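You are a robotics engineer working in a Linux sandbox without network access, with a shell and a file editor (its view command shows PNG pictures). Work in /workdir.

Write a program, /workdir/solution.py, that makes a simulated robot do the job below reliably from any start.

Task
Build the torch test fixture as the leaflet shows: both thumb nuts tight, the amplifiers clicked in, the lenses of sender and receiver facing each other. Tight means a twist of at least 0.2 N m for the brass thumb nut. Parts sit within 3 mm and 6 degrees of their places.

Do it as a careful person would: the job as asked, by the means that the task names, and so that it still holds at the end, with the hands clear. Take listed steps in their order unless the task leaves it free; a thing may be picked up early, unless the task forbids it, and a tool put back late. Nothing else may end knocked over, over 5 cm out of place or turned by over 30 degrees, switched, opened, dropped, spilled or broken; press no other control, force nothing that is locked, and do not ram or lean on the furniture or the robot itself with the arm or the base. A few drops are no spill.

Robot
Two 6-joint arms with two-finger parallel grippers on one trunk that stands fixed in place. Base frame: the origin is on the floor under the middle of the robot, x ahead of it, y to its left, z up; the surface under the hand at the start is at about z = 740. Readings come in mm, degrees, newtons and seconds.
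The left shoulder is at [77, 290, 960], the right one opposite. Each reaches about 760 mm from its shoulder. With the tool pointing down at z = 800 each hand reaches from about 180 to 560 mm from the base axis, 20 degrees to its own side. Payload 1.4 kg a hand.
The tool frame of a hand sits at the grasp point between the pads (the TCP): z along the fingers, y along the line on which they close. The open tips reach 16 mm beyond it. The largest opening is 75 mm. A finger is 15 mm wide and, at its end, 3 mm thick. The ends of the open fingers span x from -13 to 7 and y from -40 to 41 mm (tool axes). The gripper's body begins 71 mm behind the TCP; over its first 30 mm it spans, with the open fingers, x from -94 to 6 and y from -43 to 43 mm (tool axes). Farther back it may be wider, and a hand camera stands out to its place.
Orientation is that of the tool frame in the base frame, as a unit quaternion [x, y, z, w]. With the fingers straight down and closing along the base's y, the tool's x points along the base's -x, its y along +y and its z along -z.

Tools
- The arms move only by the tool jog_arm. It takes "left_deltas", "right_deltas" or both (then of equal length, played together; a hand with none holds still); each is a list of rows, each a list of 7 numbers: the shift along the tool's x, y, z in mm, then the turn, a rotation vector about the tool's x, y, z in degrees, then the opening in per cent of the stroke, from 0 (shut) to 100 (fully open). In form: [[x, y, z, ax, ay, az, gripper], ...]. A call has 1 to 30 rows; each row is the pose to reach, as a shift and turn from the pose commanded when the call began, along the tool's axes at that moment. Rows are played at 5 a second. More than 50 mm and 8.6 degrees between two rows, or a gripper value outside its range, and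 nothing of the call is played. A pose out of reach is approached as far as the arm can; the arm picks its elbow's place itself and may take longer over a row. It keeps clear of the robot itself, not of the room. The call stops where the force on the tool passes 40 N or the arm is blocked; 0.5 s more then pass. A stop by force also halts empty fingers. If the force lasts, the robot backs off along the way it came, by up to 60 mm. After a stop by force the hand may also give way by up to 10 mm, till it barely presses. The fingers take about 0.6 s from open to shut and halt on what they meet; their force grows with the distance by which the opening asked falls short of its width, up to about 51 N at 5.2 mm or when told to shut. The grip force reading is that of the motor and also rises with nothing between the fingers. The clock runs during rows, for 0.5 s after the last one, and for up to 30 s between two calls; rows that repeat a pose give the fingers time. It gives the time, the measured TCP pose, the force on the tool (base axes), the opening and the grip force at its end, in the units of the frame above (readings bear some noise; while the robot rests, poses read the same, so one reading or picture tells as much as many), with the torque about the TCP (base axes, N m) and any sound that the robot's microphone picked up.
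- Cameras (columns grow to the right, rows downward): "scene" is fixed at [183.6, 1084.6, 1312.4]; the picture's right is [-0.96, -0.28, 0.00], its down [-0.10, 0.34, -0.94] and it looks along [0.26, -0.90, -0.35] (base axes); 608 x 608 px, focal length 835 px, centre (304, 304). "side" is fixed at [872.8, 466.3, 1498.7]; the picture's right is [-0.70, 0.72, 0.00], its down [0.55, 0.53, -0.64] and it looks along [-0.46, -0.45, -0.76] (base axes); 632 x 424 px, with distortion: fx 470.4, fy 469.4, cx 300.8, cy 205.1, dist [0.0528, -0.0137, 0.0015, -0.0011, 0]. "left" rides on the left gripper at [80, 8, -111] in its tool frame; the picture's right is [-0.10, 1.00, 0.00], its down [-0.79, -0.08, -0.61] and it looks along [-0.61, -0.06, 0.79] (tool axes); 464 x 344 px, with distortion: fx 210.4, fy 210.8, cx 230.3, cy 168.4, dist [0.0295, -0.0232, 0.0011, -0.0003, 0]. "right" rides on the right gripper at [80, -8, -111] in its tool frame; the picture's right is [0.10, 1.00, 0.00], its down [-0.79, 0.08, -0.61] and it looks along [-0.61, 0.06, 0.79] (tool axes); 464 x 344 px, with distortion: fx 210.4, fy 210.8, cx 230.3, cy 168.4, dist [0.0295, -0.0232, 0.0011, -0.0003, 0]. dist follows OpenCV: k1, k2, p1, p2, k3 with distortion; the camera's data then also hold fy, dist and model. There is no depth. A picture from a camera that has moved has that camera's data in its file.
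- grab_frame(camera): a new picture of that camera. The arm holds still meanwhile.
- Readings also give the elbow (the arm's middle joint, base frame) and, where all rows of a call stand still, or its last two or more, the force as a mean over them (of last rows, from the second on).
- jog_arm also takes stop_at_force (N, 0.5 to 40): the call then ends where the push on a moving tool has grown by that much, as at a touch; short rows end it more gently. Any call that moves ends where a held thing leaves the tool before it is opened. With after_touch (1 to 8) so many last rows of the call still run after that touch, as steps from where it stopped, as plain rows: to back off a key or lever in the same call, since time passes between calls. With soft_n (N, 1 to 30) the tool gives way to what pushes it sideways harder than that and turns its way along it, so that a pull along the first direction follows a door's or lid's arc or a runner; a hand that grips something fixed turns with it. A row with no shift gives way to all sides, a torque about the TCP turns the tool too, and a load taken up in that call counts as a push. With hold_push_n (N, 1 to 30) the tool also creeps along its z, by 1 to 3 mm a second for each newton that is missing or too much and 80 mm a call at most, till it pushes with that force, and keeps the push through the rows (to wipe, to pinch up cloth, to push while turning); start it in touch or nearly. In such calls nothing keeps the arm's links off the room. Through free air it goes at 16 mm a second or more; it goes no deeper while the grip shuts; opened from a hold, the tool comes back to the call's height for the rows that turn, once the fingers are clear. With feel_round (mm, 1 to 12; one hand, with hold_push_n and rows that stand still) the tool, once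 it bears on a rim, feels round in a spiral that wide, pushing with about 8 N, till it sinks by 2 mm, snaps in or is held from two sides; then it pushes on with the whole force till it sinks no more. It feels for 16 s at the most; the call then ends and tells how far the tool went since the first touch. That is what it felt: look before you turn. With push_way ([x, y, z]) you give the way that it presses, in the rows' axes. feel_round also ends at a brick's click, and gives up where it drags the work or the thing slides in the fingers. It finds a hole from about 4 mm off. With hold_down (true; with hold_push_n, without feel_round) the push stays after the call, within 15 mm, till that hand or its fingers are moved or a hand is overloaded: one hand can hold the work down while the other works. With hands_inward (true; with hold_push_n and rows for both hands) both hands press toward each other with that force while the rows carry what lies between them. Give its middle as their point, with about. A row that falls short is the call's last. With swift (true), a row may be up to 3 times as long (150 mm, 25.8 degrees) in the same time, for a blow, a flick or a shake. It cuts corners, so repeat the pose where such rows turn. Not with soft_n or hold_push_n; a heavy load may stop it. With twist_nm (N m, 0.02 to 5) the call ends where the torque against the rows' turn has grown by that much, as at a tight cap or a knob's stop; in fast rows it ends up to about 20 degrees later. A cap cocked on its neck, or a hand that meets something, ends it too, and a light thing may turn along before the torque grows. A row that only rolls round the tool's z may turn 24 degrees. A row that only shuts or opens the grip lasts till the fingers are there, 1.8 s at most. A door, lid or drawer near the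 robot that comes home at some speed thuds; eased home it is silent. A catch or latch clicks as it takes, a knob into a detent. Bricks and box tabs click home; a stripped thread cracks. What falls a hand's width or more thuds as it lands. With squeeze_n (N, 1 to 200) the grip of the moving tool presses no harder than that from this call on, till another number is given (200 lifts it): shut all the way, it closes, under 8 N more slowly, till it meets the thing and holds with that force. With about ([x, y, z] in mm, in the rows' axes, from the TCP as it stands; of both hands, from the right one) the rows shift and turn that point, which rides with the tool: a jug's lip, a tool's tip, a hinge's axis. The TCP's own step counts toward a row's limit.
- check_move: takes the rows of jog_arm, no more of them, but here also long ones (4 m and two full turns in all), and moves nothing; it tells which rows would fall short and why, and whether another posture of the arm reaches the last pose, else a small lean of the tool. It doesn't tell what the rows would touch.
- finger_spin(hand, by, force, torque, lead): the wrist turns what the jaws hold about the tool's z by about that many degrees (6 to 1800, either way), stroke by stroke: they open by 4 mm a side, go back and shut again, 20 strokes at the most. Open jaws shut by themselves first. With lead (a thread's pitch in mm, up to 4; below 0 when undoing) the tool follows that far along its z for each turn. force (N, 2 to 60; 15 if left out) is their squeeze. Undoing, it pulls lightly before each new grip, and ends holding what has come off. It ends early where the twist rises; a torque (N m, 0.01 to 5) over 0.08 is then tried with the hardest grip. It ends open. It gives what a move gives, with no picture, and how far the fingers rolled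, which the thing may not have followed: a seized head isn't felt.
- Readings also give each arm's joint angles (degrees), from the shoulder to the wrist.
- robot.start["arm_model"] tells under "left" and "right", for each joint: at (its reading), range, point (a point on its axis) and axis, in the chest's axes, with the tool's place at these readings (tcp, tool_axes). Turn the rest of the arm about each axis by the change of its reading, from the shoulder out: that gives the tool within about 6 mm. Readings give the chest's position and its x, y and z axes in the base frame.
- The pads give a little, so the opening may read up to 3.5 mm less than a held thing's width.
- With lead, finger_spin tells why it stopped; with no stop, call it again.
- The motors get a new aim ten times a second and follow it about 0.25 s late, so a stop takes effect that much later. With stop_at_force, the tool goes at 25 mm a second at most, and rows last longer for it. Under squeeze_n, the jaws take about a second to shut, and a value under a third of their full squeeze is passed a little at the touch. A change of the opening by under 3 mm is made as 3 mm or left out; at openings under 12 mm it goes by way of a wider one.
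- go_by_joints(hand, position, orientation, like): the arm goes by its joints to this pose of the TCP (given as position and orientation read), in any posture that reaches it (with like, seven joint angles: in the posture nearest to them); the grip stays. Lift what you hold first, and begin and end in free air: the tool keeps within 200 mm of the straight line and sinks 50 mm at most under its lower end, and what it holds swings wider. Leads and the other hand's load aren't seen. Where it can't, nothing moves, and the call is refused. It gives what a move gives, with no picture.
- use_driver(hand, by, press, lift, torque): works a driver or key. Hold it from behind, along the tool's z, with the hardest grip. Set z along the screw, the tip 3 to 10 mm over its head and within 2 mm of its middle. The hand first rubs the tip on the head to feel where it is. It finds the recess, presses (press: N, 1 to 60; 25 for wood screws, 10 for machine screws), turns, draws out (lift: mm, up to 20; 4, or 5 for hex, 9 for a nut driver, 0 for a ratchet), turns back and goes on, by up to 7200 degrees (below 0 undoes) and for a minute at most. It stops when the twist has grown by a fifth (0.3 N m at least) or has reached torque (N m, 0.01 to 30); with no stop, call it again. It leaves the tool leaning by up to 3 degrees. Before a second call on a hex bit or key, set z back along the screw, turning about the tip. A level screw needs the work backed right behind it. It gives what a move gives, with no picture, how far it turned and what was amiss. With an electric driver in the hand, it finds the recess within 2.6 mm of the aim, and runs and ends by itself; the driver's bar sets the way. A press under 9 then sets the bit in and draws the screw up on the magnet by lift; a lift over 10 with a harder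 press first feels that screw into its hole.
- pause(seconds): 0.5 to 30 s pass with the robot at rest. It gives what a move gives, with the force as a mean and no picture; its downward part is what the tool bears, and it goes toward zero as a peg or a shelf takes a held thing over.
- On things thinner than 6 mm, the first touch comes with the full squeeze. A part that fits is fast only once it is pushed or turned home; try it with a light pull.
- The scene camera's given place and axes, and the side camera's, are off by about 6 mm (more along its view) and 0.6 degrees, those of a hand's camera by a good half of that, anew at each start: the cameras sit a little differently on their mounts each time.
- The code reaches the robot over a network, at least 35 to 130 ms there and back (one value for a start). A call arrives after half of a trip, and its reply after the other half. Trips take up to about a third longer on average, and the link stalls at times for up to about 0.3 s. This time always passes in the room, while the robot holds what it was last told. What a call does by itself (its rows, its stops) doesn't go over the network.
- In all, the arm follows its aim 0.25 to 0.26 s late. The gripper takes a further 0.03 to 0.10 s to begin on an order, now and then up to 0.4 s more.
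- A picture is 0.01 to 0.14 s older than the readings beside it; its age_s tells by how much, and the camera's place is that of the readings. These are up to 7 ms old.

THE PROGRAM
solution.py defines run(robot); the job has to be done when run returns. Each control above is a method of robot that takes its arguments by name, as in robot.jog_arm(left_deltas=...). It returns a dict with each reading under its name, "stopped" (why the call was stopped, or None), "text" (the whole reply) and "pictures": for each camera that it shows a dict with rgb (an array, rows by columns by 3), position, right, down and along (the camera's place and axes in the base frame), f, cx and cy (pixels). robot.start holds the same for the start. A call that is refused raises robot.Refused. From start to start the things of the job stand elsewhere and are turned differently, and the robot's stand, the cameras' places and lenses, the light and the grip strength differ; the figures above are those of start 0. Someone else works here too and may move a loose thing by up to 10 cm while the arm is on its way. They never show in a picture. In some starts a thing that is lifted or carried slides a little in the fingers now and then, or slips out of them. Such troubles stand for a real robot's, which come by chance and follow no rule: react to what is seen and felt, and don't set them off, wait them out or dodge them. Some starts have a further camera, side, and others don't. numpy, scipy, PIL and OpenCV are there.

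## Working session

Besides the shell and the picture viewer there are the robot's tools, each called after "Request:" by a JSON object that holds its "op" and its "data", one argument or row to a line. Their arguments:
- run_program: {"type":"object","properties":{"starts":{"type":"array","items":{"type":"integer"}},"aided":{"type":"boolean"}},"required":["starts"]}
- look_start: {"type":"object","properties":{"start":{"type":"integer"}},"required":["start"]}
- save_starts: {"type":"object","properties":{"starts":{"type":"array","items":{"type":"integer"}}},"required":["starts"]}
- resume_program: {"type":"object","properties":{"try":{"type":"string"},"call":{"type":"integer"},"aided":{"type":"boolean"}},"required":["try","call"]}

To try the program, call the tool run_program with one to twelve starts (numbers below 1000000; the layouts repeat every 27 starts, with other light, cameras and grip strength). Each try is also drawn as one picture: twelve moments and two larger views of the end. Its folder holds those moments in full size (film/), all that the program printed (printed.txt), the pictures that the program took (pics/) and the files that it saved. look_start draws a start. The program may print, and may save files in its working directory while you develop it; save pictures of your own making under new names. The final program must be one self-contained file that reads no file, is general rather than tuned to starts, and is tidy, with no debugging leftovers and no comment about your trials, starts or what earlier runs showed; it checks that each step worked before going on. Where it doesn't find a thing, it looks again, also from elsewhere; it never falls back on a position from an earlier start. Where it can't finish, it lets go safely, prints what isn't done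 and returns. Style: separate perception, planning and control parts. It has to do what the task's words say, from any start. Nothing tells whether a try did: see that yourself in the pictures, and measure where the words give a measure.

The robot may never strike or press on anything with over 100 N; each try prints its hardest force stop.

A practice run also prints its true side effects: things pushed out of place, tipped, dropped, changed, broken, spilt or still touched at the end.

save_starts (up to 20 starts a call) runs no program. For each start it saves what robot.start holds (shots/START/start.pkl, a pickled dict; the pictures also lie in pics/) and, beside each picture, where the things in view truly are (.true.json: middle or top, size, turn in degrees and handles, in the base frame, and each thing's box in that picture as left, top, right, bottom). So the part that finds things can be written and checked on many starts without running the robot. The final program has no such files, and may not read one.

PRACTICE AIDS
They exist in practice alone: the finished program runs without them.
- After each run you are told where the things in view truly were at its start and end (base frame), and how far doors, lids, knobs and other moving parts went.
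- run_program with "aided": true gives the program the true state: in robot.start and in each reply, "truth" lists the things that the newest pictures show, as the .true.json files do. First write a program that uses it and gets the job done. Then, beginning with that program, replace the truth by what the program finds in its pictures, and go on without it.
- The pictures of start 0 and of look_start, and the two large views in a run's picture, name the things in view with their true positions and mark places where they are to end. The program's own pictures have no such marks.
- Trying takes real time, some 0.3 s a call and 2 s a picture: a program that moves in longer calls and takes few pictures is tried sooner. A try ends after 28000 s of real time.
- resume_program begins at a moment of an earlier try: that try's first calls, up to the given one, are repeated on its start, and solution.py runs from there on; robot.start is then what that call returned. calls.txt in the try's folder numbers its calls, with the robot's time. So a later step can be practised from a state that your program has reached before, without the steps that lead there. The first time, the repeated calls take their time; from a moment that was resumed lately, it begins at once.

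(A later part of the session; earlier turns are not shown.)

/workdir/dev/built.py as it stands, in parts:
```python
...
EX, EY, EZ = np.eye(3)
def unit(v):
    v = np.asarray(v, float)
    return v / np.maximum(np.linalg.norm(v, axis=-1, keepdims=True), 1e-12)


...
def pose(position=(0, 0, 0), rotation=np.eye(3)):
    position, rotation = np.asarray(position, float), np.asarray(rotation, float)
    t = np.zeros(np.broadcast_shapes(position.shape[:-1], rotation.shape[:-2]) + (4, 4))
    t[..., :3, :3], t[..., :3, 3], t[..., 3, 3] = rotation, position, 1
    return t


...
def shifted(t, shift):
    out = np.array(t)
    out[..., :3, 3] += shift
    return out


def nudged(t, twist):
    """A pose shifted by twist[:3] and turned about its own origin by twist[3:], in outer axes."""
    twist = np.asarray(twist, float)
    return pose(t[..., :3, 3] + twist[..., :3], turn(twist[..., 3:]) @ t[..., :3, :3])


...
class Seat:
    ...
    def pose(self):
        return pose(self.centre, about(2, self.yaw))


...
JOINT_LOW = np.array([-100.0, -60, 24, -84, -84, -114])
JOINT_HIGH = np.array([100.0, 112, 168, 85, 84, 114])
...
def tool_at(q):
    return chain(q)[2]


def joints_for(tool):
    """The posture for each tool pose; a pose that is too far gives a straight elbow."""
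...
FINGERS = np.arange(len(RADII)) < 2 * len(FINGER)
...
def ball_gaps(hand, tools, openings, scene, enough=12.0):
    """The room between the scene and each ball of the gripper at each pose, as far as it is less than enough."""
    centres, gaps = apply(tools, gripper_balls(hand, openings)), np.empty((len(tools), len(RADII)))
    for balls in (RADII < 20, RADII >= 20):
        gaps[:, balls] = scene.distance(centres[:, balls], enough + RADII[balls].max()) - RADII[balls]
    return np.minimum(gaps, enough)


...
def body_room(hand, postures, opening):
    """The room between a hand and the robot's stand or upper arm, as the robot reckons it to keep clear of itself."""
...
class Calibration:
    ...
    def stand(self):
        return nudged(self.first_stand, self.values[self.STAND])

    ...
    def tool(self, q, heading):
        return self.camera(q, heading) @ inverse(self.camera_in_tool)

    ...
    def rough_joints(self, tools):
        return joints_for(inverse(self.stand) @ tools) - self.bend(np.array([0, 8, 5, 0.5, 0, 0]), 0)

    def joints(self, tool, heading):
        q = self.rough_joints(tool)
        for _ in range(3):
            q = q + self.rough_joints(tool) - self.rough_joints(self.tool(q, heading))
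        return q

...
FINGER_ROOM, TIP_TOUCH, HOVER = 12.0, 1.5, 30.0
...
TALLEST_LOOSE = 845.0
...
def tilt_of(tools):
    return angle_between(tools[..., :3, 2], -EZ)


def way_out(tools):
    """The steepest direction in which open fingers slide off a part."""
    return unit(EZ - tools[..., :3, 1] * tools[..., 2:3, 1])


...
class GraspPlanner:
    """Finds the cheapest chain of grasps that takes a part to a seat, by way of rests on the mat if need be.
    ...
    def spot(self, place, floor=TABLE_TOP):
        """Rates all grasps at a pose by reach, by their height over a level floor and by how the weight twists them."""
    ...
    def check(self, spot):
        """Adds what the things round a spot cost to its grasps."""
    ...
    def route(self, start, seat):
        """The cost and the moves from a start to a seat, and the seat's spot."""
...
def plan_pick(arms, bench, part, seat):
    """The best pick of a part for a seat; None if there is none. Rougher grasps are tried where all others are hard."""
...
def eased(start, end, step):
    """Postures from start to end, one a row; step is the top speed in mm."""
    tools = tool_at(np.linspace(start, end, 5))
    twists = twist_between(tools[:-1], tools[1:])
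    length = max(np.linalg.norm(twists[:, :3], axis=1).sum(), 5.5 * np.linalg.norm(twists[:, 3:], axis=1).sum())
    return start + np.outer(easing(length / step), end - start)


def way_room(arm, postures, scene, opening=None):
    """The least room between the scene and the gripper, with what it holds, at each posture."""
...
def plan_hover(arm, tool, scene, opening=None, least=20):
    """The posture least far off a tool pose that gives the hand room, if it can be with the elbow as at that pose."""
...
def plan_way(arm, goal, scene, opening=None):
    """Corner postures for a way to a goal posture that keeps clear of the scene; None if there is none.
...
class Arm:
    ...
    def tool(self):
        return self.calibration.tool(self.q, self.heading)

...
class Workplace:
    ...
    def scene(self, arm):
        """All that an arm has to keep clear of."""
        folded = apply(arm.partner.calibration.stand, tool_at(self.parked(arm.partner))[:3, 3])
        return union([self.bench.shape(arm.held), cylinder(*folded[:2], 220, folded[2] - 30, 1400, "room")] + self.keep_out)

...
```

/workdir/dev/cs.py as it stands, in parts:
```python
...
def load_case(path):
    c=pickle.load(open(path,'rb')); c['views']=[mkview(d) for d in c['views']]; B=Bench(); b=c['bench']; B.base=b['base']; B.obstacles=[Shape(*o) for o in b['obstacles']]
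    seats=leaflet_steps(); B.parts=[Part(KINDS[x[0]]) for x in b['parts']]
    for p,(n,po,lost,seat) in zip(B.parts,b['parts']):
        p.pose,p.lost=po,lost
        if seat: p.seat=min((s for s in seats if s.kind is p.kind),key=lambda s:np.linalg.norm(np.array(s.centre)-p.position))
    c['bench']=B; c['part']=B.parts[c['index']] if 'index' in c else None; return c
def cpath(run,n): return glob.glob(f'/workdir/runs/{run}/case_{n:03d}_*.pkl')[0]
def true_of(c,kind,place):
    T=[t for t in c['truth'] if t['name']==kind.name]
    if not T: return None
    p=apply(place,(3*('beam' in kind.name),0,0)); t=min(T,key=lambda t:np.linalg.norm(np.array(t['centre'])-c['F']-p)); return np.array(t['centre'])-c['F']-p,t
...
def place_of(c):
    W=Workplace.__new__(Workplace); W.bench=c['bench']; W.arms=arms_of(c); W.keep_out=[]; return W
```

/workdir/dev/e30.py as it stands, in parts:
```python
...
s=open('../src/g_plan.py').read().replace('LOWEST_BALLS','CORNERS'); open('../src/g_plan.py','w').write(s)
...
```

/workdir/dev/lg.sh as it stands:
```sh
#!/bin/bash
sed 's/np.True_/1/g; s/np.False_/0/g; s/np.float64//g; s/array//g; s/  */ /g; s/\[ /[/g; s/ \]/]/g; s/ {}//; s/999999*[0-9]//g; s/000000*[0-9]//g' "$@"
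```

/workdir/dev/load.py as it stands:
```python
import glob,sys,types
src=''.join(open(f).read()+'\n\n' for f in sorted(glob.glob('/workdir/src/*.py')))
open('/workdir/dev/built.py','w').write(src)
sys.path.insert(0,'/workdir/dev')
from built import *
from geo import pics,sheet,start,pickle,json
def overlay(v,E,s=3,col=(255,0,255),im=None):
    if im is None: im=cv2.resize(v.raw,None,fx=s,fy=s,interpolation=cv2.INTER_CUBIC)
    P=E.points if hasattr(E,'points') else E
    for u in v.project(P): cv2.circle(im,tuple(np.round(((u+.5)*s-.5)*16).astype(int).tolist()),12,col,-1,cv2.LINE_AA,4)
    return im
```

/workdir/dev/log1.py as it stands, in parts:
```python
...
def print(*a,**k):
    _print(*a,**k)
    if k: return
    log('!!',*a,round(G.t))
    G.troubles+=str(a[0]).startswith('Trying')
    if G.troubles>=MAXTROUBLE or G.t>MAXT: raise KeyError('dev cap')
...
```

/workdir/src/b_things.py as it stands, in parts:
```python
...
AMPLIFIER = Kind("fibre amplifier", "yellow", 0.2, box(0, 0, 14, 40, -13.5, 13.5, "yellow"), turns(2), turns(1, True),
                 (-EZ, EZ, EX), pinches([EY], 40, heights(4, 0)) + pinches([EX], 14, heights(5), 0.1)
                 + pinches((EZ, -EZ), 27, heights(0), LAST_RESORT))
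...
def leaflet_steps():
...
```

```bash
cd /workdir && dev/lg.sh runs/031_start213/log.txt | grep -B5 -A3 '^!! Try' | cut -c1-200 | head -70; dev/lg.sh runs/031_start190/log.txt | grep -B14 -A1 '^!! Try' | cut -c1-170 | head -70
```

```text
 at grasp [1.0 1.0 -0.8] [0.1 -0.1 -0.1] n 3
 held#84 1 [-1.4 -0.1 -0.8 -0.0 -0.2 -0.0] TRUE[-0.5 1.3 -1.3] t0/1 y-40
 holding 21 None
 STOP stopped in row 4 (left hand): the held thing left the tool; the commanded pose is now the measured one 1702.9 call 878
 glide stopped in row 4 (left hand): left from [-62.3 50.2 60.7 46.3 3.6 3.8] to [-24.7 16.6 92.0 47.8 3.2 4.0] at [-62.2 47.0 45.4 68.9 3.7 3.9] travel carry
!! Trying again: stopped in row 4 (left hand): the held thing left the tool; the commanded pose is now the measured one 1703
 recover 1702.9
 sight none
 sight#86 hold L b 1.8 sh 0.72 lead 62 moved [-0.0 -0.3 -1.0] 0 TRUE[0.1 0.9 1.0] t0/0 y-100
--
 SEATED gaug [-0.5 0.3 0.0] 0 TRUE[-1.0 1.0 0.0] t0/0 y52
== post [33.3 -100] t 1832 call 945 | wall 2204 cpu 245 rob 1583 pic 179/257
 sight#94 post Rss b 0.9 sh 0.23 lead 99 moved [0.9 0.6 -0.6] 4 TRUE[-4.9 -5.2 0.6] t0/1 y-42
 pick right [-153 -299 772] cost 1.61 tilt 4 w 17.8 
 at grasp [-0.5 0.0 0.2] [0.1 -0.3 0.0] n 5
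!! Trying again: the fingers did not close on the acrylic post as they should 1855
 recover 1854.8
== post [33.3 -100] t 1859 call 960 | wall 2225 cpu 246 rob 1602 pic 181/260
 sight#95 post Rss b 1.5 sh 0.62 lead 99 moved [0.1 -0.1 -0.0] 1 TRUE[0.0 0.4 -0.0] t0/0 y157
--
 sight#106 rece RR b 1.25 sh 0.46 lead 6 moved [-0.0 -0.2 0.1] 3 TRUE[0.5 -3.2 3.1] t0/90 y-170
 sight#107 rece RRR b 1.16 sh 0.43 lead 6 moved [-0.1 -0.2 0.2] 3 TRUE[0.6 -3.2 3.0] t0/90 y-170
 sight#108 rece Rss b 1.28 sh 0.42 lead 4 moved [0.0 -0.0 0.1] 1 TRUE[0.5 -3.1 3.0] t0/91 y-171
 pick right [-21.6 -211 761] cost 4.46 tilt 51 w 24.6 
 close_in failed right [18.1 -2.3 -1.3] q [30.0 24.1 153 -50.3 14.7 14.9] want [0.1 1.2 0.6 1.3 -0.5 0.0] call 1052
!! Trying again: the fingers do not get down to the part 2016
 recover 2015.6
 sight none
 sight#110 post R b 1.64 sh 0.66 lead 99 moved [0.3 0.1 -0.0] 1 TRUE[-0.3 0.5 0.0] t0/0 y90
 SEATED post [-0.0 -0.1 0.0] 0 TRUE[-0.3 0.3 0.0] t0/0 y90
== rece [33.3 -100] t 2024 call 1056 | wall 2420 cpu 259 rob 1763 pic 201/289
 sight#111 rece Lss b 1.32 sh 0.38 lead 1 moved [0.1 -0.2 0.1] 2 TRUE[0.4 -3.0 2.9] t0/91 y-174
 pick left [-21.4 -211 761] cost 4.67 tilt 41 w 24.6 
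 at grasp [0.6 -1.1 0.6] [-1.0 -0.2 0.0] n 2
!! Trying again: the fingers did not close on the beam receiver as they should 2050
 recover 2049.6
 sight none
 sight#113 post L b 2.05 sh 0.8 lead 99 moved [-0.2 -0.5 -0.3] 1 TRUE[-0.1 0.9 0.3] t0/0 y90
--
 sight#122 send Rss b 1.68 sh 0.68 lead 12 moved [0.0 0.0 -0.2] 0 TRUE[0.1 0.8 -1.2] t67/68 y61
 pick right [-224 -79.4 757] cost 6.32 tilt 32 w 24.6 skew 13
 at grasp [0.9 -1.4 1.3] [-0.3 0.3 -0.3] n 3
 held#123 1 [4.1 -0.4 -1.5 0.3 -0.8 -0.5] TRUE[-0.8 0.5 -4.0] t69/69 y75
 holding 24.3 None
!! Trying again: there is no clear way 2188
 recover 2188.1
== send [-32.8 -100] t 2195 call 1139 | wall 2587 cpu 277 rob 1897 pic 216/311
 held#124 1 [-0.7 -0.1 0.8 0.1 0.3 -0.1] TRUE[-0.4 0.1 -2.7] t69/69 y-149
 STOP stopped in row 7 (right hand): the torque grew by the amount asked; the commanded pose is now the measured one 1542.2 call 756
 stroke 40 1 e0 ([-0.2 1.4 2.6] 3) mz -0.27 op 24.3 z 799 1543
 sight#53 nut Rss b 1.3 sh 0.44 lead 56 moved [0.4 0.2 0.2] 0 TRUE[-0.6 -0.3 -0.2] t0/0 y142
 SEATED nut [0.3 0.2 0.0] 0 TRUE[0.0 0.0 0.0] t0/0 y142
 strokes (right 120 tilt 35)
 at grasp [-1.4 1.3 -2.1] [0.1 -0.2 0.1] n 5
 STOP stopped in row 4 (right hand): the torque grew by the amount asked; the commanded pose is now the measured one 1567.1 call 777
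 stroke 10 1 e0 ([-0.2 1.4 2.6] 3) mz -0.08 op 24.3 z 799 1569
 sight#54 nut Rss b 1.34 sh 0.48 lead 63 moved [0.3 -0.1 0.2] 0 TRUE[-0.7 -0.1 -0.2] t0/0 y139
 SEATED nut [0.4 0.0 0.0] 0 TRUE[0.0 0.0 0.0] t0/0 y139
== ampl [-41.8 15.0] t 1573 call 784 | wall 2047 cpu 131 rob 1608 pic 111/160
 sight#55 ampl Rss b 1.46 sh 0.34 lead 91 moved [-2.2 0.1 -0.3] 5 TRUE[0.2 -0.2 -1.4] t89/89 y176
 pick right [-218 -205 752] cost 5.21 tilt 46 w 40 
 close_in failed right [-5.5 8.0 14.1] q [30.9 46.6 113 42.2 40.0 -42.3] want [-0.5 1.3 2.4 -5.2 0.1 0.5] call 795
!! Trying again: the fingers do not get down to the part 1595
 recover 1594.6
--
 peck 0 trim [1.2 -0.4 0.0] 3 down 768.61 end [1.9 -0.3 0.3 1.1 -1.1 -0.1] sag [-0.2 0.0 0.0] c 988
 held#76 1 [-0.1 0.0 -0.0 -0.1 -0.4 -0.1] TRUE[0.7 -0.7 -1.1] t3/2 y90
 peck 0 trim [0.8 1.0 0.3] 3 down 769.09 end [-1.8 -2.2 -0.2 0.3 -0.0 -0.3] sag [-0.6 0.0 -0.0] c 1001
 peck 0 trim [-3.1 -2.7 -0.0] 3 down 769.09 end [-5.1 -4.1 -9.8 0.8 0.5 -0.0] sag [-0.4 0.0 -0.0] c 1009
 held#77 1 [-0.3 -0.0 0.2 -0.0 -0.1 0.0] TRUE[1.0 -0.7 -1.6] t1/1 y90
 peck 0 trim [-0.4 -0.1 0.0] 3 down 769.61 end [0.9 0.3 -0.8 1.3 -1.1 -0.4] sag [-0.4 0.0 -0.0] c 1022
 peck 0 trim [0.9 0.9 -0.1] 3 down 769.22 end [0.5 0.3 -0.2 2.8 -2.2 -0.6] sag [-0.6 0.0 -0.2] c 1032
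 held#78 1 [-1.2 -0.1 2.5 -0.1 2.0 0.2] TRUE[-1.6 -0.3 0.9] t3/3 y91
 peck 0 trim [-0.6 -0.4 0.1] 3 down 767.85 end [-5.0 -4.0 1.7 -0.1 -0.6 -0.3] sag [-0.9 0.0 -0.1] c 1048
 peck 1 trim [0.9 0.6 0.1] 3 down 769.53 end [0.1 1.1 2.5 2.0 -0.9 -0.3] sag [-0.5 -0.0 -0.1] c 1056
 sink 0 [0.5 1.3 3.2 2.4 -1.0 -0.6] of 6 n 2
 held#79 1 [1.1 0.2 -1.8 -0.1 -1.0 -0.1] TRUE[-0.6 -1.2 -0.9] t1/3 y111
 carried True to [-130 -100 762] tilt 26 over 15.4
 sight#80 ampl Rss b 1.59 sh 0.64 lead 39 moved [-0.9 -2.4 0.0] 0 TRUE[0.7 -0.8 -0.5] t0/0 y110
!! Trying again: the fibre amplifier does not go in 2046
 recover 2045.8
--
 held#101 1 [0.9 -0.1 -1.5 -0.1 -0.6 0.1] TRUE[1.6 -0.3 -1.1] t2/2 y30
 sight#102 hold Rss b 1.88 sh 0.74 lead 55 moved [-0.6 -0.7 0.8] 0 TRUE[-0.1 -1.7 -0.8] t0/0 y-125
 peck 0 trim [-6.0 -3.0 -0.0] 3 down 858.63 end [-8.1 -4.1 -1.6 -2.3 3.7 -0.0] sag [0.0 -0.0 -0.0] c 1304
 peck 0 trim [0.0 0.4 0.1] 2 down 858.63 end [-2.0 -0.7 25.0 -0.4 0.5 0.1] sag [0.9 -0.0 -0.0] c 1312
 held#103 1 [-0.5 0.1 0.8 0.1 0.5 -0.0] TRUE[1.0 -1.3 -1.8] t2/2 y30
 sight#104 hold Rss b 0.7 sh 0.35 lead 30 moved [-1.3 1.2 -0.0] 0 TRUE[0.7 5.4 5.0] t19/0 y-129
 peck 0 trim [-1.6 -0.3 -0.0] 3 down 861.21 end [-17.9 -7.0 -11.0 -2.8 4.6 -0.2] sag [-0.4 -0.0 -0.0] c 1326
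 peck 0 trim [-7.0 -4.2 -0.2] 3 down 861.21 end [-8.8 -5.2 -0.4 -1.5 3.3 -0.2] sag [0.2 0.0 -0.0] c 1342
 held#105 1 [1.4 -0.0 -2.5 0.1 1.6 -0.0] TRUE[-0.7 -1.7 0.2] t1/0 y1
 carried True to [-90.0 -220 794] tilt 32 over 13.82
 sight#106 gaug Rss b 0.78 sh 0.34 lead 99 moved [-3.3 0.1 -0.0] 0 TRUE[-0.3 -1.9 0.0] t0/0 y1
 sight#107 gaug R b 0.94 sh 0.38 lead 99 moved [-3.4 -1.1 -0.0] 0 TRUE[-0.1 -0.6 0.0] t0/0 y1
 sight#108 gaug RR b 0.82 sh 0.32 lead 99 moved [-3.6 -1.2 0.0] 0 TRUE[-0.0 -0.5 -0.0] t0/0 y1
 sight#109 gaug RRR b 0.84 sh 0.32 lead 99 moved [-3.6 -1.3 0.0] 0 TRUE[-0.0 -0.5 -0.0] t0/0 y1
!! Trying again: the setting gauge does not go in 2527
 recover 2527
```

```bash
cd /workdir/dev && export OMP_NUM_THREADS=1 && cat > w1.py <<'E'
from cs import *
c=load_case(cpath('031_start191',61)); W=place_of(c); B=W.bench; S=leaflet_steps()
p=c['part']; p.pose=c['result']; p.seat=S[7]
amp=[x for x in B.parts if x.kind is AMPLIFIER and x is not p][0]
for x in B.parts:
    if x.seat: x.seat=min((s for s in S if s.kind is x.kind),key=lambda s:np.linalg.norm(np.array(s.centre)-x.position))
print(amp.position,[a.q for a in W.arms])
pick=plan_pick(W.arms,B,amp,S[8]); arm=pick.arm
print(arm.hand,pick.cost,pick.opening,tilt_of(pick.tool),arm.calibration.joints(pick.tool,0))
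sc=W.scene(arm); h=plan_hover(arm,pick.tool,sc,pick.opening); print('hover',h,arm.calibration.tool(h,0)[:3,3]-pick.tool[:3,3],way_room(arm,h[None],sc,pick.opening),body_room(arm.hand,h[None],pick.opening),body_room(arm.hand,h[None],75))
print(plan_way(arm,h,sc,pick.opening))
ends=np.array([arm.q,h]); opening=max(pick.opening,arm.opening); end_tools=tool_at(ends); levels=end_tools[:,2,3]
lowest=max(levels.min(),TALLEST_LOOSE+25-arm.calibration.stand[2,3])
print(way_room(arm,ends,sc,opening),end_tools[:,:3,3])
for rise, pull in ((0, 0), (20, 0), (40, 0), (65, 0), (95, 0), (110, 60), (160, 40), (200, 110)):
    tools = shifted(end_tools, np.outer(np.maximum(lowest + rise - levels, 0), EZ)- pull * unit(end_tools[:, :3, 3] * (1, 1, 0)))
    corners = np.array([ends[0], *np.clip(joints_for(tools), JOINT_LOW, JOINT_HIGH), h])
    postures = np.concatenate([eased(a, b, 9.0) for a, b in zip(corners, corners[1:])])
    print(rise,pull,corners[2],way_room(arm, postures, sc, opening).min(),body_room(arm.hand,postures,opening).min())
E
python3 w1.py; sed -n 1,175p ../src/b_things.py
```

```text
[-213.4 -186.2  751.9] [array([ 14.8, -35.1,  99.6,  81.1,   0.2,   0.2]), array([30. , 50.7, 69.5, 61. ,  0.1, 24.3])]
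left 9.625929 39.0 35.898742775543965 [-75.5  67.5  53.1  27.9 -12.1  13.9]
hover [-76.3  64.4  53.1  30.9 -12.6  13.2] [-8.8 -1.3 26.4] [15.7] [16.] [-1.]
None
[32.  14.1] [[ 157.9   41.3  152.7]
 [ 184.  -561.7 -167.6]]
0 0 [-76.3  61.   41.7  45.8 -12.6  13.2] 4.642238616943359 9.385208129882812
20 0 [-76.3  61.7  35.8  50.9 -12.6  13.2] -8.092933654785156 9.385208129882812
40 0 [-76.3  64.1  26.5  57.8 -12.6  13.2] -19.690528869628906 9.385208129882812
65 0 [-76.3  67.7  24.   66.9 -12.6  13.2] -1.8282012939453125 9.018623352050781
95 0 [-76.3  64.8  24.   69.9 -12.6  13.2] -8.160144805908203 8.98358154296875
110 60 [-76.9  41.6  51.8  55.1 -12.9  12.8] -18.474070072174072 8.069974899291992
160 40 [-76.7  56.6  24.   78.2 -12.8  12.9] -16.10575568675995 8.43844985961914
200 110 [-77.5  34.5  42.1  72.1 -13.2  12.2] -24.584590911865234 -10.601015090942383
# ----------------------------------------------------------------------------
# The things of the job, in the fixture's frame: origin under the middle of the base, x away from the robot
# ----------------------------------------------------------------------------
COLOURS = dict(room=(0, 0, 0), table=(190, 190, 165), mat=(105, 105, 110), cradle=(105, 105, 110),
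               base=(155, 160, 160), black=(45, 45, 45), plate=(60, 60, 60), hole=(20, 20, 20), steel=(170, 170, 170),
               red=(180, 55, 45), brass=(150, 115, 30), orange=(215, 115, 45), green=(60, 135, 70),
               yellow=(200, 200, 85), blue=(45, 70, 125), white=(215, 215, 210), glass=(165, 170, 180),
               bore=(100, 100, 100), paper=(215, 215, 205), cloth=(0, 0, 0))
MATERIAL = {name: i for i, name in enumerate(COLOURS)}
VIVID = ("red", "brass", "orange", "green", "yellow", "blue")


def expected_step(inner, outer):
    """The colour step at an edge between two materials: weights for a signed step, or one for a step of any sign."""
    step = np.subtract(COLOURS[inner], COLOURS[outer], dtype=float)
    if inner == outer or {inner, outer} & {"cloth"}:
        return np.zeros(4)
    if inner == "bore":
        return np.array([-0.58, -0.58, -0.58, 0])
    if inner in VIVID or outer in VIVID:
        return np.r_[unit(step - step.mean()) * 1.2, 0]
    if inner == "glass":
        return np.r_[[-1.2, -0.6, 1.8] if outer == "table" else [0.5, 0.5, 0.5], 0]
    if {inner, outer} & {"steel", "white"}:
        return np.array([0, 0, 0, 0.58])
    return np.r_[unit(step) * 0.58 * (np.linalg.norm(step) > 20 and outer != "room"), 0]


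CONTRAST = np.array([[expected_step(inner, outer) for outer in COLOURS] for inner in COLOURS])
TABLE_TOP, MAT_TOP, BASE_TOP = 740.0, 748.0, 762.0
SOCKETS = ((-32.8, -100.3), (33.3, -100.3))
SLOTS = ((-41.8, 15.0), (-41.8, 85.0))
SHORT_STUDS, LONG_STUDS = ((-1.0, -35.0), (33.0, 115.0)), ((-1.0, 115.0), (33.0, -35.0))
SOCKET_TOP, SLOT_TOP, SHORT_STUD_TOP, LONG_STUD_TOP = 776.1, 768.0, 793.0, 805.0
TABLE = box(150, 105, 800, 1590, 700, TABLE_TOP, "table")
WALL = box(0, -740, 1600, 100, 700, 1600, "room")
CLOTHS = union([box(x, y, length, width, TABLE_TOP, top, "cloth") for x, y, length, width, top in (
    (230, 465, 300, 240, 752), (240, 480, 260, 220, 786), (-75, 465, 220, 250, 750), (-85, 485, 170, 230, 810),
    (-15, -475, 110, 250, 746), (-15, -505, 350, 210, 760), (-15, -520, 350, 190, 815))])
ROBOT_STAND = union([box(60, 0, 200, 860, 795, 855, "room"), cylinder(0, 0, 32, 855, 1600, "room")]  # in the base frame
                    + [cylinder(60, y, width, 855, top, "room") for y in (-300, 300)
                       for width, top in ((130, 880), (84, 1005))])
LEAFLET_WIDTH, LEAFLET_HEIGHT, LEAFLET_LEAN = 420.0, 300.0, 31.0
MAT = box(-60, 0, 279.8, 579.8, TABLE_TOP, MAT_TOP, "mat")
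CRADLES = union([box(39, y, 25, 25, MAT_TOP, 755, "cradle") for y in (-253, -199)]
                + [box(-150, y, 74, 10, MAT_TOP, 760, "cradle") for y in (-55, 55)])
BASE = union(
    [box(0, 0, 111.9, 269.9, MAT_TOP, BASE_TOP - 0.1, "cradle"), box(0, 0, 112, 270, BASE_TOP - 0.1, BASE_TOP, "base")]
    + [frame(x, y, 19, 19, 4, BASE_TOP, SOCKET_TOP, "black") for x, y in SOCKETS]
    + [frame(x, y, 15, 41, 3, BASE_TOP, SLOT_TOP, "black") for x, y in SLOTS])
STUDS = union([cylinder(x, y, 6, BASE_TOP, SHORT_STUD_TOP, "steel") for x, y in SHORT_STUDS]
              + [cylinder(x, y, 6, BASE_TOP, LONG_STUD_TOP, "steel") for x, y in LONG_STUDS])
PLATE_ON_CRADLES = pose((-150, 0, 764))

PAD_CENTRE = np.array([-1.0, 0.0, 7.0])
PAD_DEPTHS, LAST_RESORT = {2.0: 0.0, 7.0: 0.04, 10.0: 0.12, 12.5: 0.3}, 1.0


def pinches(axes, width, centres, penalty=0.0, angles=range(0, 360, 5), depths=PAD_DEPTHS):
    """Rows of (tool pose, width, penalty) for closing along an axis of a part, with the fingers from all sides."""
    rows = []
    for axis, (centre, off_centre), angle, depth in itertools.product(axes, centres.items(), angles, depths):
        down = -EZ if abs(axis[2]) < 0.5 else EX
        rotation = np.c_[np.cross(axis, down), axis, down] @ about(1, angle)
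        rows.append((pose(centre - rotation @ (-1, 0, depth), rotation), width, penalty + off_centre + depths[depth]))
    return rows


def heights(*levels):
    """Points on a part's axis to pinch at, the first being the best."""
    return {(0, 0, z): 0.06 * i for i, z in enumerate(levels)}


def turns(count, end_for_end=False):
    """The poses that leave a part looking the same."""
    spun = pose(rotation=about(2, np.arange(count) * 360 / count))
    return np.concatenate([spun, spun @ pose(rotation=about(1, 180))]) if end_for_end else spun


class Kind:
    """A sort of part, about its middle and with z up as built in.

    Symmetries are the turns that change nothing, look-alikes those that change little, downs the ways it can rest."""

    def __init__(self, name, colour, weight, shape, symmetries, look_alikes, downs, grasps):
        self.name, self.colour, self.weight, self.shape = name, colour, weight, shape
        self.symmetries, self.is_round = symmetries, len(symmetries) >= 24
        self.look_alikes = look_alikes[np.trace(look_alikes, axis1=1, axis2=2) < 3.9]
        self.rests = [swing(np.array(down, float), -EZ) for down in downs]
        self.grasps, self.widths, self.penalties = map(np.array, zip(*grasps))
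        self.bottom, self.skin = shape.lowest(), shape.skin()
        self.radius = np.linalg.norm(self.skin, axis=1).max()
        self.patch = shape.centre[shape.material == MATERIAL[colour]][0]

    def offset(self, a, b):
        """The shift from one pose to another, and the turn in degrees that symmetry leaves between them."""
        if self.is_round:
            angle = angle_between(a[:3, 2], (b @ self.symmetries)[:, :3, 2])
        else:
            angle = np.linalg.norm(twist_between(a, b @ self.symmetries)[:, 3:], axis=1)
        return b[:3, 3] - a[:3, 3], angle.min()


def sensor(name, colour):
    lens, on_lens = solid(True, (15.3, 0, 6.3), (5, 5, 3), "black", about(1, 90)), (0.93, 0, -0.36)
    shape = box(0, 0, 24.6, 24.6, -13, 13, colour) + lens + box(0, 0, 19, 19, -13.02, -12, "bore")
    return Kind(name, colour, 0.15, shape, turns(1), pose(rotation=Rotation.create_group("O").as_matrix()),
                (-EZ, EZ, -EX, EY, -EY, on_lens), pinches((EY, -EY), 24.6, heights(2))
                + pinches((EZ, -EZ), 26, heights(0), 0.2) + pinches((EX, -EX), 30.6, {(3, 0, 6): 0}, 0.4))


def end_to_end(length):
    """Pinches along a round or square part's axis, which serve to fetch it out of a tight corner."""
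    return pinches((EZ, -EZ), length, heights(0), LAST_RESORT, range(0, 90, 5))


BUFFER = Kind("buffer", "red", 0.05, cylinder(0, 0, 16, -10, 10, "red") + cylinder(0, 0, 7, -10.02, 10.02, "hole"),
              turns(24, True), turns(1), (-EZ, EX), pinches([EY], 16, heights(2, 5, -1)) + end_to_end(20))
PLATE = Kind("nest plate", "plate", 1.3, union(
    [box(0, 0, 56, 176, -4, 4, "plate"), cylinder(0, 28, 34.6, 3, 4.02, "hole"), cylinder(0, -28, 28.6, 3, 4.02, "hole")]
    + [cylinder(x, y, 7.1, 3, 4.02, "hole") for x in (-17, 17) for y in (-75, 75)]), turns(1), turns(2), [-EZ],
    pinches((EX, -EX), 56, {(0, y, 0): abs(y) / 100 for y in (0, 15, -15, 30, -30)}, 0, range(-45, 46, 5),
            {4.0: 0, 8.0: 0.05})
    + pinches((EY, -EY), 24.4, {(0, -1.5, 0): 0}, LAST_RESORT, range(-40, 41, 5), {9.0: 0}))
NUT = Kind("brass thumb nut", "brass", 0.55, cylinder(0, 0, 26, -3, 9, "brass") + cylinder(0, 0, 16, -9, -3, "brass")
           + cylinder(0, 0, 6, -9.02, 9.02, "hole"), turns(24), turns(1, True), (-EZ, EZ, EX),
           pinches([EY], 26, heights(3.5, 0.5)) + end_to_end(18))
AMPLIFIER = Kind("fibre amplifier", "yellow", 0.2, box(0, 0, 14, 40, -13.5, 13.5, "yellow"), turns(2), turns(1, True),
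                 (-EZ, EZ, EX), pinches([EY], 40, heights(4, 0)) + pinches([EX], 14, heights(5), 0.1)
                 + pinches((EZ, -EZ), 27, heights(0), LAST_RESORT))
NEST = Kind("head nest", "blue", 0.3, cylinder(0, 0, 50, -3, 14, "blue") + cylinder(0, 0, 27.5, -14, -3, "blue"),
            turns(24), turns(1, True), (-EZ, EZ, EX), pinches([EY], 50, heights(6)))
HOLDER = Kind("barrel holder", "white", 0.5, cylinder(0, 0, 42, -24, 36, "white")
              + cylinder(0, 0, 33.4, -36, -24, "white") + cylinder(0, 0, 34, -19, 36.02, "bore"),
              turns(24), turns(1, True), (-EZ, EZ, EX), pinches([EY], 42, heights(8, 22, -6))
              + pinches([EY], 42, heights(-16, 30), LAST_RESORT) + pinches([EY], 33.4, heights(-32), LAST_RESORT))
GAUGE = Kind("setting gauge", "green", 1.8, cylinder(0, 0, 32.8, -46, 24, "steel") + cylinder(0, 0, 22.4, 24, 46, "green"),
             turns(24), turns(1), (-EZ, EX),
             pinches([EY], 22.4, heights(38.5), 0.1, range(-65, 66, 5), {7.0: 0, 10.0: 0.1})
             + pinches([EY], 32.8, heights(-5, 12)))
POST = Kind("acrylic post", "glass", 0.25, box(0, 0, 17.8, 17.8, -33, 33, "glass"), turns(4, True), turns(1), (-EZ, EX),
            pinches([EY], 17.8, heights(10, 22, 0)) + end_to_end(66))
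SENDER, RECEIVER = sensor("beam sender", "orange"), sensor("beam receiver", "green")
STOCK = {PLATE: 1, NEST: 1, SENDER: 1, RECEIVER: 1, AMPLIFIER: 2, NUT: 2, BUFFER: 4, GAUGE: 1, HOLDER: 1, POST: 2}


@dataclass(eq=False)
class Seat:
    """A place of the leaflet: travel is the way from first touch to home, host the seat of the part it rests in.

    The hand should lean no more than steepest there, and a part that goes farther aside than stray has missed."""
    kind: Kind
    centre: tuple
    travel: float
    host: object = None
    yaw: float = 0.0
    steepest: float = 60.0
    stray: float = 7.0

    @property
    def pose(self):
        return pose(self.centre, about(2, self.yaw))


def leaflet_steps():
    buffers = [Seat(BUFFER, (x, y, 772), top - BASE_TOP) for top, studs in
               ((SHORT_STUD_TOP, SHORT_STUDS), (LONG_STUD_TOP, LONG_STUDS)) for x, y in studs]
    plate = Seat(PLATE, (16, 40, 786), 23)
    holder = Seat(HOLDER, (16, 68, 814), 12, plate)
    posts = [Seat(POST, (x, y, 795), 14) for x, y in SOCKETS]
    return (buffers + [plate] + [Seat(NUT, (x, y, 799), 15) for x, y in LONG_STUDS]
            + [Seat(AMPLIFIER, (x, y, 775.5), 6, steepest=38) for x, y in SLOTS]
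            + [Seat(NEST, (16, 12, 792.5), 11.5, plate), holder, Seat(GAUGE, (16, 68, 841), 55, holder, stray=16)]
            + posts[::-1]
            + [Seat(RECEIVER, (*SOCKETS[1], 828), 13, posts[1], 180), Seat(SENDER, (*SOCKETS[0], 828), 13, posts[0])])
```

```bash
cd /workdir/dev && export OMP_NUM_THREADS=1 && cat > w2.py <<'E'
from cs import *
c=load_case(cpath('031_start191',61)); W=place_of(c); B=W.bench; S=leaflet_steps()
p=c['part']; p.pose=c['result']; p.seat=S[7]
amp=[x for x in B.parts if x.kind is AMPLIFIER and x is not p][0]
print(amp.pose, true_of(c,AMPLIFIER,amp.pose))
for x in B.parts: print(x.kind.name,x.position,bool(x.seat))
for lr,skew in ((False, 0), (True, 0), (True, 13), (True, -13), (True, 26), (True, -26)):
    P=GraspPlanner(W.arms,B,amp,lr,0.4*abs(skew)); st=P.spot(nudged(amp.pose,np.r_[np.zeros(5),skew])); n0=np.isfinite(st.costs).sum((1,2)); c0=st.costs.min((1,2)); P.check(st)
    print(lr,skew,n0,c0,np.isfinite(st.costs).sum((1,2)),st.costs.min((1,2)))
    if np.isfinite(st.costs.min()):
        cost,moves,_=P.route(st,S[8]); print(cost,[(h,P.widths[g],s.pose[:3,3]) for h,g,s in moves])
arm=W.arms[1]
P=GraspPlanner(W.arms,B,amp,True); st=P.spot(amp.pose)
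sy,gr=np.nonzero(np.isfinite(st.costs[1])); tools=P.tools(amp.pose)[sy,gr]; op=P.openings[gr]
floor = (ball_gaps(arm.hand, tools, op, P.floor) - np.where(FINGERS, -TIP_TOUCH, 4)).min(1)
things = (ball_gaps(arm.hand, tools, op, P.things, 16.0) - np.where(FINGERS, 0.5, 4)).min(1)
own=np.min([body_room(arm.hand, arm.calibration.rough_joints(shifted(tools, height * way_out(tools))),op) for height in (0, 18, 36)], 0)-6
m=np.min([floor,things,own],0)
for i in np.argsort(-m)[:14]: print(P.widths[gr[i]],tilt_of(tools[i]).round(),floor[i].round(1),things[i].round(1),own[i].round(1),arm.calibration.rough_joints(tools[i]),st.costs[1,sy[i],gr[i]])
E
python3 w2.py; ls ../runs/031_start191/ | head; ls ../runs/031_start191/pics | wc -l
```

```text
[[   0.3   -0.1    0.9 -213.4]
 [   0.     1.     0.1 -186.2]
 [  -0.9   -0.     0.3  751.9]
 [   0.     0.     0.     1. ]] (array([-1.6,  0.2, -0.9]), {'name': 'fibre amplifier', 'centre': [245.0, -276.0, 751.0], 'size': [40.0, 14.0, 27.0], 'yaw': 95.0, 'tilt': 71, 'foot_top_z': [740.0, 762.0]})
nest plate [ 16.1  40.6 786. ] True
head nest [-106.5  140.7  763.9] False
beam sender [ -39.  -186.9  761. ] False
beam receiver [ -24.9 -306.1  757.1] False
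fibre amplifier [-42.   15.1 775.5] True
fibre amplifier [-213.4 -186.2  751.9] False
brass thumb nut [ -1.  115.2 799. ] True
brass thumb nut [ 33.2 -35.1 799. ] True
buffer [ -1.1 115.1 772. ] True
buffer [ 32.9 115.  772. ] True
buffer [ -1.4 -35.  772. ] True
buffer [ 32.9 -34.9 772. ] True
setting gauge [-122.1 -192.4  794. ] False
barrel holder [158.8 257.6 761. ] False
acrylic post [-171.5 -229.4  781. ] False
acrylic post [-84.1 -94.3 781. ] False
False 0 [ 0 78] [inf  0.] [0 0] [inf inf]
True 0 [  8 100] [1.1 0. ] [8 2] [1.7 2.5]
9.625929 [(np.int64(0), np.int64(27), array([ 50., 200., 755.])), (np.int64(0), np.int64(40), array([-170. ,  240. ,  761.5])), (np.int64(0), np.int64(14), array([-41.8,  85. , 775.5]))]
True 13 [ 0 86] [inf  0.] [0 0] [inf inf]
True -13 [ 2 91] [1.1 0. ] [2 8] [3.  1.7]
9.630725 [(np.int64(1), np.int64(27), array([-170.,  240.,  755.])), (np.int64(0), np.int64(40), array([-110. ,    0. ,  761.5])), (np.int64(0), np.int64(40), array([-41.8,  85. , 775.5]))]
True 26 [ 0 89] [inf  0.] [0 0] [inf inf]
True -26 [13 92] [0.9 0. ] [0 6] [inf 1.6]
9.344699 [(np.int64(1), np.int64(27), array([-110.,    0.,  755.])), (np.int64(0), np.int64(40), array([-170. ,  240. ,  761.5])), (np.int64(1), np.int64(40), array([-41.8,  85. , 775.5]))]
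27 23.0 1.7 0.1 1.0 [-22.5  11.2 163.2  -1.9 -19.8  52.7] 1.0987098
27 23.0 1.7 0.1 1.0 [-22.5  11.2 163.2  -1.9 -19.8  52.7] 1.0987098
27 26.0 1.2 -1.6 2.6 [-26.   15.9 159.8   1.3 -24.2  47.6] 0.98101664
27 26.0 1.2 -1.6 2.6 [-26.   15.9 159.8   1.3 -24.2  47.6] 0.98101664
27 29.0 0.8 -3.6 4.2 [-29.   20.7 156.1   5.3 -28.1  42.7] 0.92189395
27 29.0 0.8 -3.6 4.2 [-29.   20.7 156.1   5.3 -28.1  42.7] 0.92189395
27 33.0 0.4 -5.1 6.0 [-31.3  25.7 152.    9.8 -31.5  37.9] 0.9412509
27 33.0 0.4 -5.1 6.0 [-31.3  25.7 152.    9.8 -31.5  37.9] 0.9412509
27 38.0 0.0 -5.4 7.9 [-33.2  30.8 147.7  14.8 -34.4  33.2] 1.0118483
27 38.0 0.0 -5.4 7.9 [-33.2  30.8 147.7  14.8 -34.4  33.2] 1.0118483
27 36.0 0.2 -0.4 -5.8 [ 50.   28.5 149.8  12.4  34.6 -46. ] 0.9894557
27 36.0 0.2 -0.4 -5.8 [ 50.   28.5 149.8  12.4  34.6 -46. ] 0.9894557
40 4.0 3.8 -6.5 5.4 [  9.8  13.9 145.5  18.5   2.1  -4. ] 0.15339313
40 4.0 4.0 -7.6 4.2 [  9.8  13.6 146.4  17.9   2.1  -4. ] 0.18329374
calls.txt
case_001_survey.pkl
case_002_sight_gaug.pkl
case_003_sight_gaug.pkl
case_004_sight_buff.pkl
case_005_sight_buff.pkl
case_006_sight_buff.pkl
case_007_sight_buff.pkl
case_008_sight_buff.pkl
case_009_sight_buff.pkl
650
```

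View /workdir/runs/031_start191/film.png

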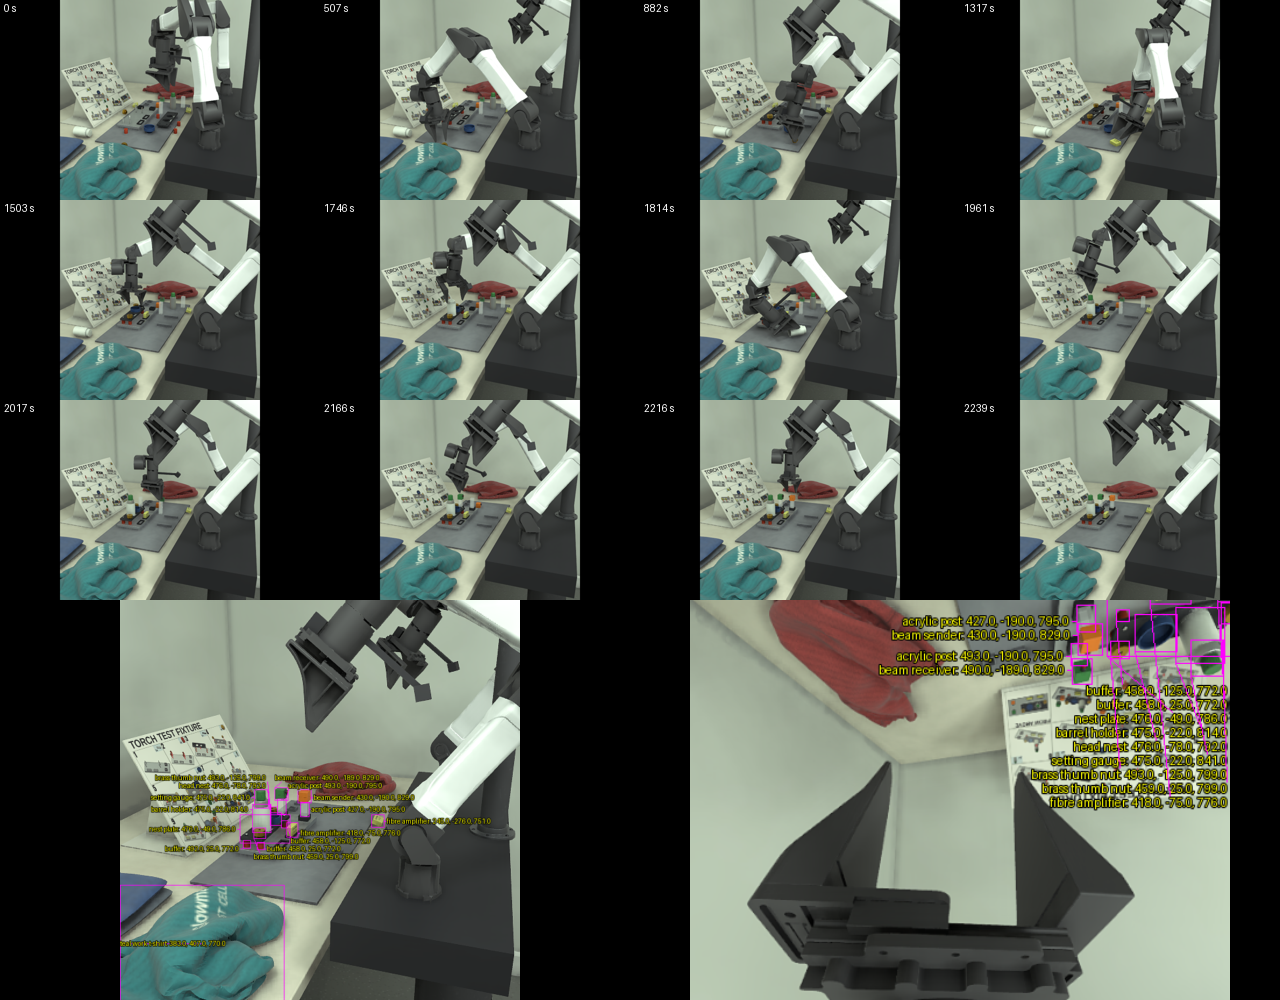

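```bash
cd /workdir/dev && export OMP_NUM_THREADS=1 && ./lg.sh ../runs/031_start195/log.txt | cut -c1-170 | sed -n 1,200p | grep -v '^ peck\|^ sink\|held#' | head -80; python3 lk.py 195:15,17,19,20,21
```

```text
calibrate left True 11111111 62.1
calibrate right True 11111111 121.6
leaflet [317 23.5 828] case 1
 sight#2 post L b 0.94 sh 0.11 lead 99 moved [0.5 0.1 -0.0] 0 TRUE[-0.3 0.2 0.1] t90/90 y126
 sight#3 post LL b 0.97 sh 0.13 lead 99 moved [0.5 0.0 -0.0] 0 TRUE[-0.4 0.2 0.1] t90/90 y126
left mount [-0.3 0.4 -2.4] off [-0.3 0.1 0.6 -0.9 -1.1 1.1]
right mount [-1.7 1.5 0.1] off [0.4 0.2 -0.0 1.8 1.3 3.7]
 plat ([-150 0.0 764] 1.62 99 TRUE[0.1 -0.0 -0.4] t0/0 y-90)
 nest ([-198 162 762] 1.33 92 TRUE[0.1 -0.5 -0.1] t0/0 y109)
 send ([-221 -229 752] 1.26 5.8 TRUE[-0.3 -4.3 0.7] t90/90 y-80)
 rece ([-85.4 -78.3 761] 1.3 14 TRUE[0.0 0.8 -0.0] t0/0 y34)
 ampl ([11.2 -220 755] 1.35 99 TRUE[-0.2 0.2 -0.0] t90/90 y-97)
 ampl ([-37.9 -255 755] 1.29 69 TRUE[-0.1 0.3 -0.0] t90/90 y-135)
 nut ([-6.7 307 753] 1.24 18.8 TRUE[-0.3 -0.7 -0.0] t90/90 y-4)
 nut ([78.9 204 759] 1.28 35.17 TRUE[0.1 -0.6 -1.6] t0/4 y18)
 buff ([52.0 284 758] 1.42 99 TRUE[-0.0 -0.3 -0.0] t0/0 y115)
 buff ([0.9 162 758] 1.4 99 TRUE[0.1 -0.6 -0.0] t0/0 y139)
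 buff ([-217 241 748] 1.26 99 TRUE[0.8 0.4 -1.0] t90/90 y90)
 buff ([-214 87.7 750] 0.95 99 TRUE[0.1 -0.7 -0.0] t0/0 y-128)
 gaug ([131 -116 756] 1.08 99 TRUE[-4.7 0.3 -0.4] t90/90 y90)
 hold ([-125 141 784] 1.89 81.61 TRUE[-0.5 -0.1 -0.1] t0/0 y145)
 post ([-67.7 -174 781] 1.6 99 TRUE[-0.3 0.4 -0.0] t0/0 y-143)
 post ([137 47.8 749] 0.97 99 TRUE[-0.4 0.2 0.1] t90/90 y126)
SET UP 170 (scene side) | wall 354 cpu 70 rob 104 pic 19/21
== buff [-1.0 -35.0] t 170 call 72 | wall 367 cpu 74 rob 104 pic 19/21
 sight#4 buff Lss b 0.76 sh 0.37 lead 99 moved [0.0 0.1 0.0] 0 TRUE[-96.1 -28.4 -0.0] t0/0 y117
 sight#5 buff L b 0.91 sh 0.42 lead 99 moved [0.0 0.0 0.0] 0 TRUE[-96.0 -28.3 -0.0] t0/0 y117
 sight#6 buff LL b 0.62 sh 0.32 lead 99 moved [0.0 0.0 0.0] 0 TRUE[-96.1 -28.3 -0.0] t0/0 y117
 sight#7 buff LLL b 0.44 sh 0.26 lead 99 moved [0.0 0.0 0.0] 0 TRUE[-96.1 -28.3 -0.0] t0/0 y117
!! Trying again: the buffer is not where it was 217
 recover 217.1
== buff [-1.0 -35.0] t 220 call 91 | wall 431 cpu 88 rob 134 pic 25/27
 find.. buff
 sight#8 buff L b 1.69 sh 0.64 lead 99 moved [0.2 -0.1 0.0] 0 TRUE[0.1 -0.3 -0.0] t0/0 y117
 FIND buff True [-44.1 256 758] 241.4
 sight#9 buff Lss b 1.65 sh 0.67 lead 99 moved [0.0 -0.0 0.0] 0 TRUE[0.1 -0.3 -0.0] t0/0 y117
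 pick left [-44.1 256 758] cost 1.8 tilt 0 w 16 
 at grasp [2.2 -0.7 1.3] [-0.2 0.3 -0.1] n 4
 holding 13.9 None
 carried True to [-1.0 -35.0 772] tilt 1 over 10.77
 sight#12 buff Lss b 1.3 sh 0.46 lead 99 moved [-0.3 0.6 -0.1] 0 TRUE[0.3 -0.6 0.1] t0/0 y110
 SEATED buff [-0.2 0.3 0.0] 0 TRUE[0.0 0.0 0.0] t0/0 y110
== buff [33.0 115] t 298 call 136 | wall 532 cpu 104 rob 197 pic 36/43
 sight#13 buff Lss b 1.53 sh 0.63 lead 99 moved [0.0 -0.2 0.0] 0 TRUE[0.1 -0.5 -0.0] t0/0 y139
 pick left [0.9 161 758] cost 1.83 tilt 0 w 16 
 at grasp [0.7 0.6 0.5] [0.2 0.4 0.0] n 4
 holding 14.5 None
 carried True to [33.0 115 772] tilt 2 over 11
 sight#16 buff Lss b 1.31 sh 0.45 lead 99 moved [-0.1 0.2 0.2] 0 TRUE[0.1 -0.2 -0.2] t0/0 y63
 SEATED buff [-0.0 0.1 0.0] 0 TRUE[0.0 0.0 0.0] t0/0 y63
== buff [-1.0 115] t 360 call 168 | wall 594 cpu 115 rob 239 pic 43/53
 sight#17 buff Lss b 0.67 sh 0.23 lead 99 moved [-0.7 0.8 0.0] 0 TRUE[0.8 -1.4 -0.0] t0/0 y-128
 sight#18 buff L b 1.3 sh 0.31 lead 99 moved [-0.4 1.0 0.0] 0 TRUE[0.5 -1.7 -0.0] t0/0 y-128
 sight#19 buff Lss b 0.94 sh 0.35 lead 99 moved [-6.6 -11.8 -0.0] 0 TRUE[7.1 10.1 -0.0] t0/0 y-128
 sight#20 buff Lss b 0.67 sh 0.34 lead 99 moved [4.9 11.5 -0.0] 0 TRUE[2.3 -1.4 -0.0] t0/0 y-128
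 pick left [-221 76.9 750] cost 1.99 tilt 5 w 16 
 close_in failed left [4.0 0.5 12.6] q [-35.0 15.6 142 28.1 2.8 -17.4] want [-0.2 1.9 2.0 -4.0 0.1 -0.1] call 195
!! Trying again: the fingers do not get down to the part 407
 recover 407.4
== buff [-1.0 115] t 409 call 196 | wall 639 cpu 127 rob 265 pic 50/63
 sight#21 buff Lss b 1.06 sh 0.43 lead 99 moved [6.9 3.8 0.1] 77 TRUE[0.2 6.3 -0.1] t0/77 y-128
 SHORT left hand out of reach, approached as far as the arm can: row 2 (row 2: the arm would meet the robot's body; short by 18.0 mm and 2.0 degrees) 430.2
 glide a move fell short left from [-25.1 2.2 146 35.2 5.4 -53.4] to [15.0 -35.0 100 80.0 0.0 0.0] at [-25.0 -2.2 144 45.9 5.4 -53.4] travel park
!! Trying again: a move fell short 430
 recover 430.2
 ~~~~^^^^^^^^^^^^
 File "solution.py", line 2620, in run
 job.build()
 ~~~~~~~~~^^
 File "solution.py", line 2595, in build
 self.recover()
 ~~~~~~~~~~~~^^
 File "solution.py", line 2667, in g
 r=f(*a,**k)
 File "solution.py", line 2568, in recover
 self.place.back_off()
 ~~~~~~~~~~~~~~~~~~~^^
 File "solution.py", line 2086, in back_off
 arm.take_aim(20)
 ~~~~~~~~~~~~^^^^
031_start195 15 [('side', -0.59), ('left', 0.0)] [-0.6]
031_start195 17 [('left', 0.0), ('scene', 0.15), ('side', 0.0)] [0.2]
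031_start195 19 [('left', 0.0), ('scene', 0.17), ('side', 0.0)] [0.2]
031_start195 20 [('left', 0.0), ('scene', 0.08), ('side', 0.0)] [0.1]
031_start195 21 [('left', 0.0), ('scene', 0.28), ('side', 0.0)] [0.3]
```

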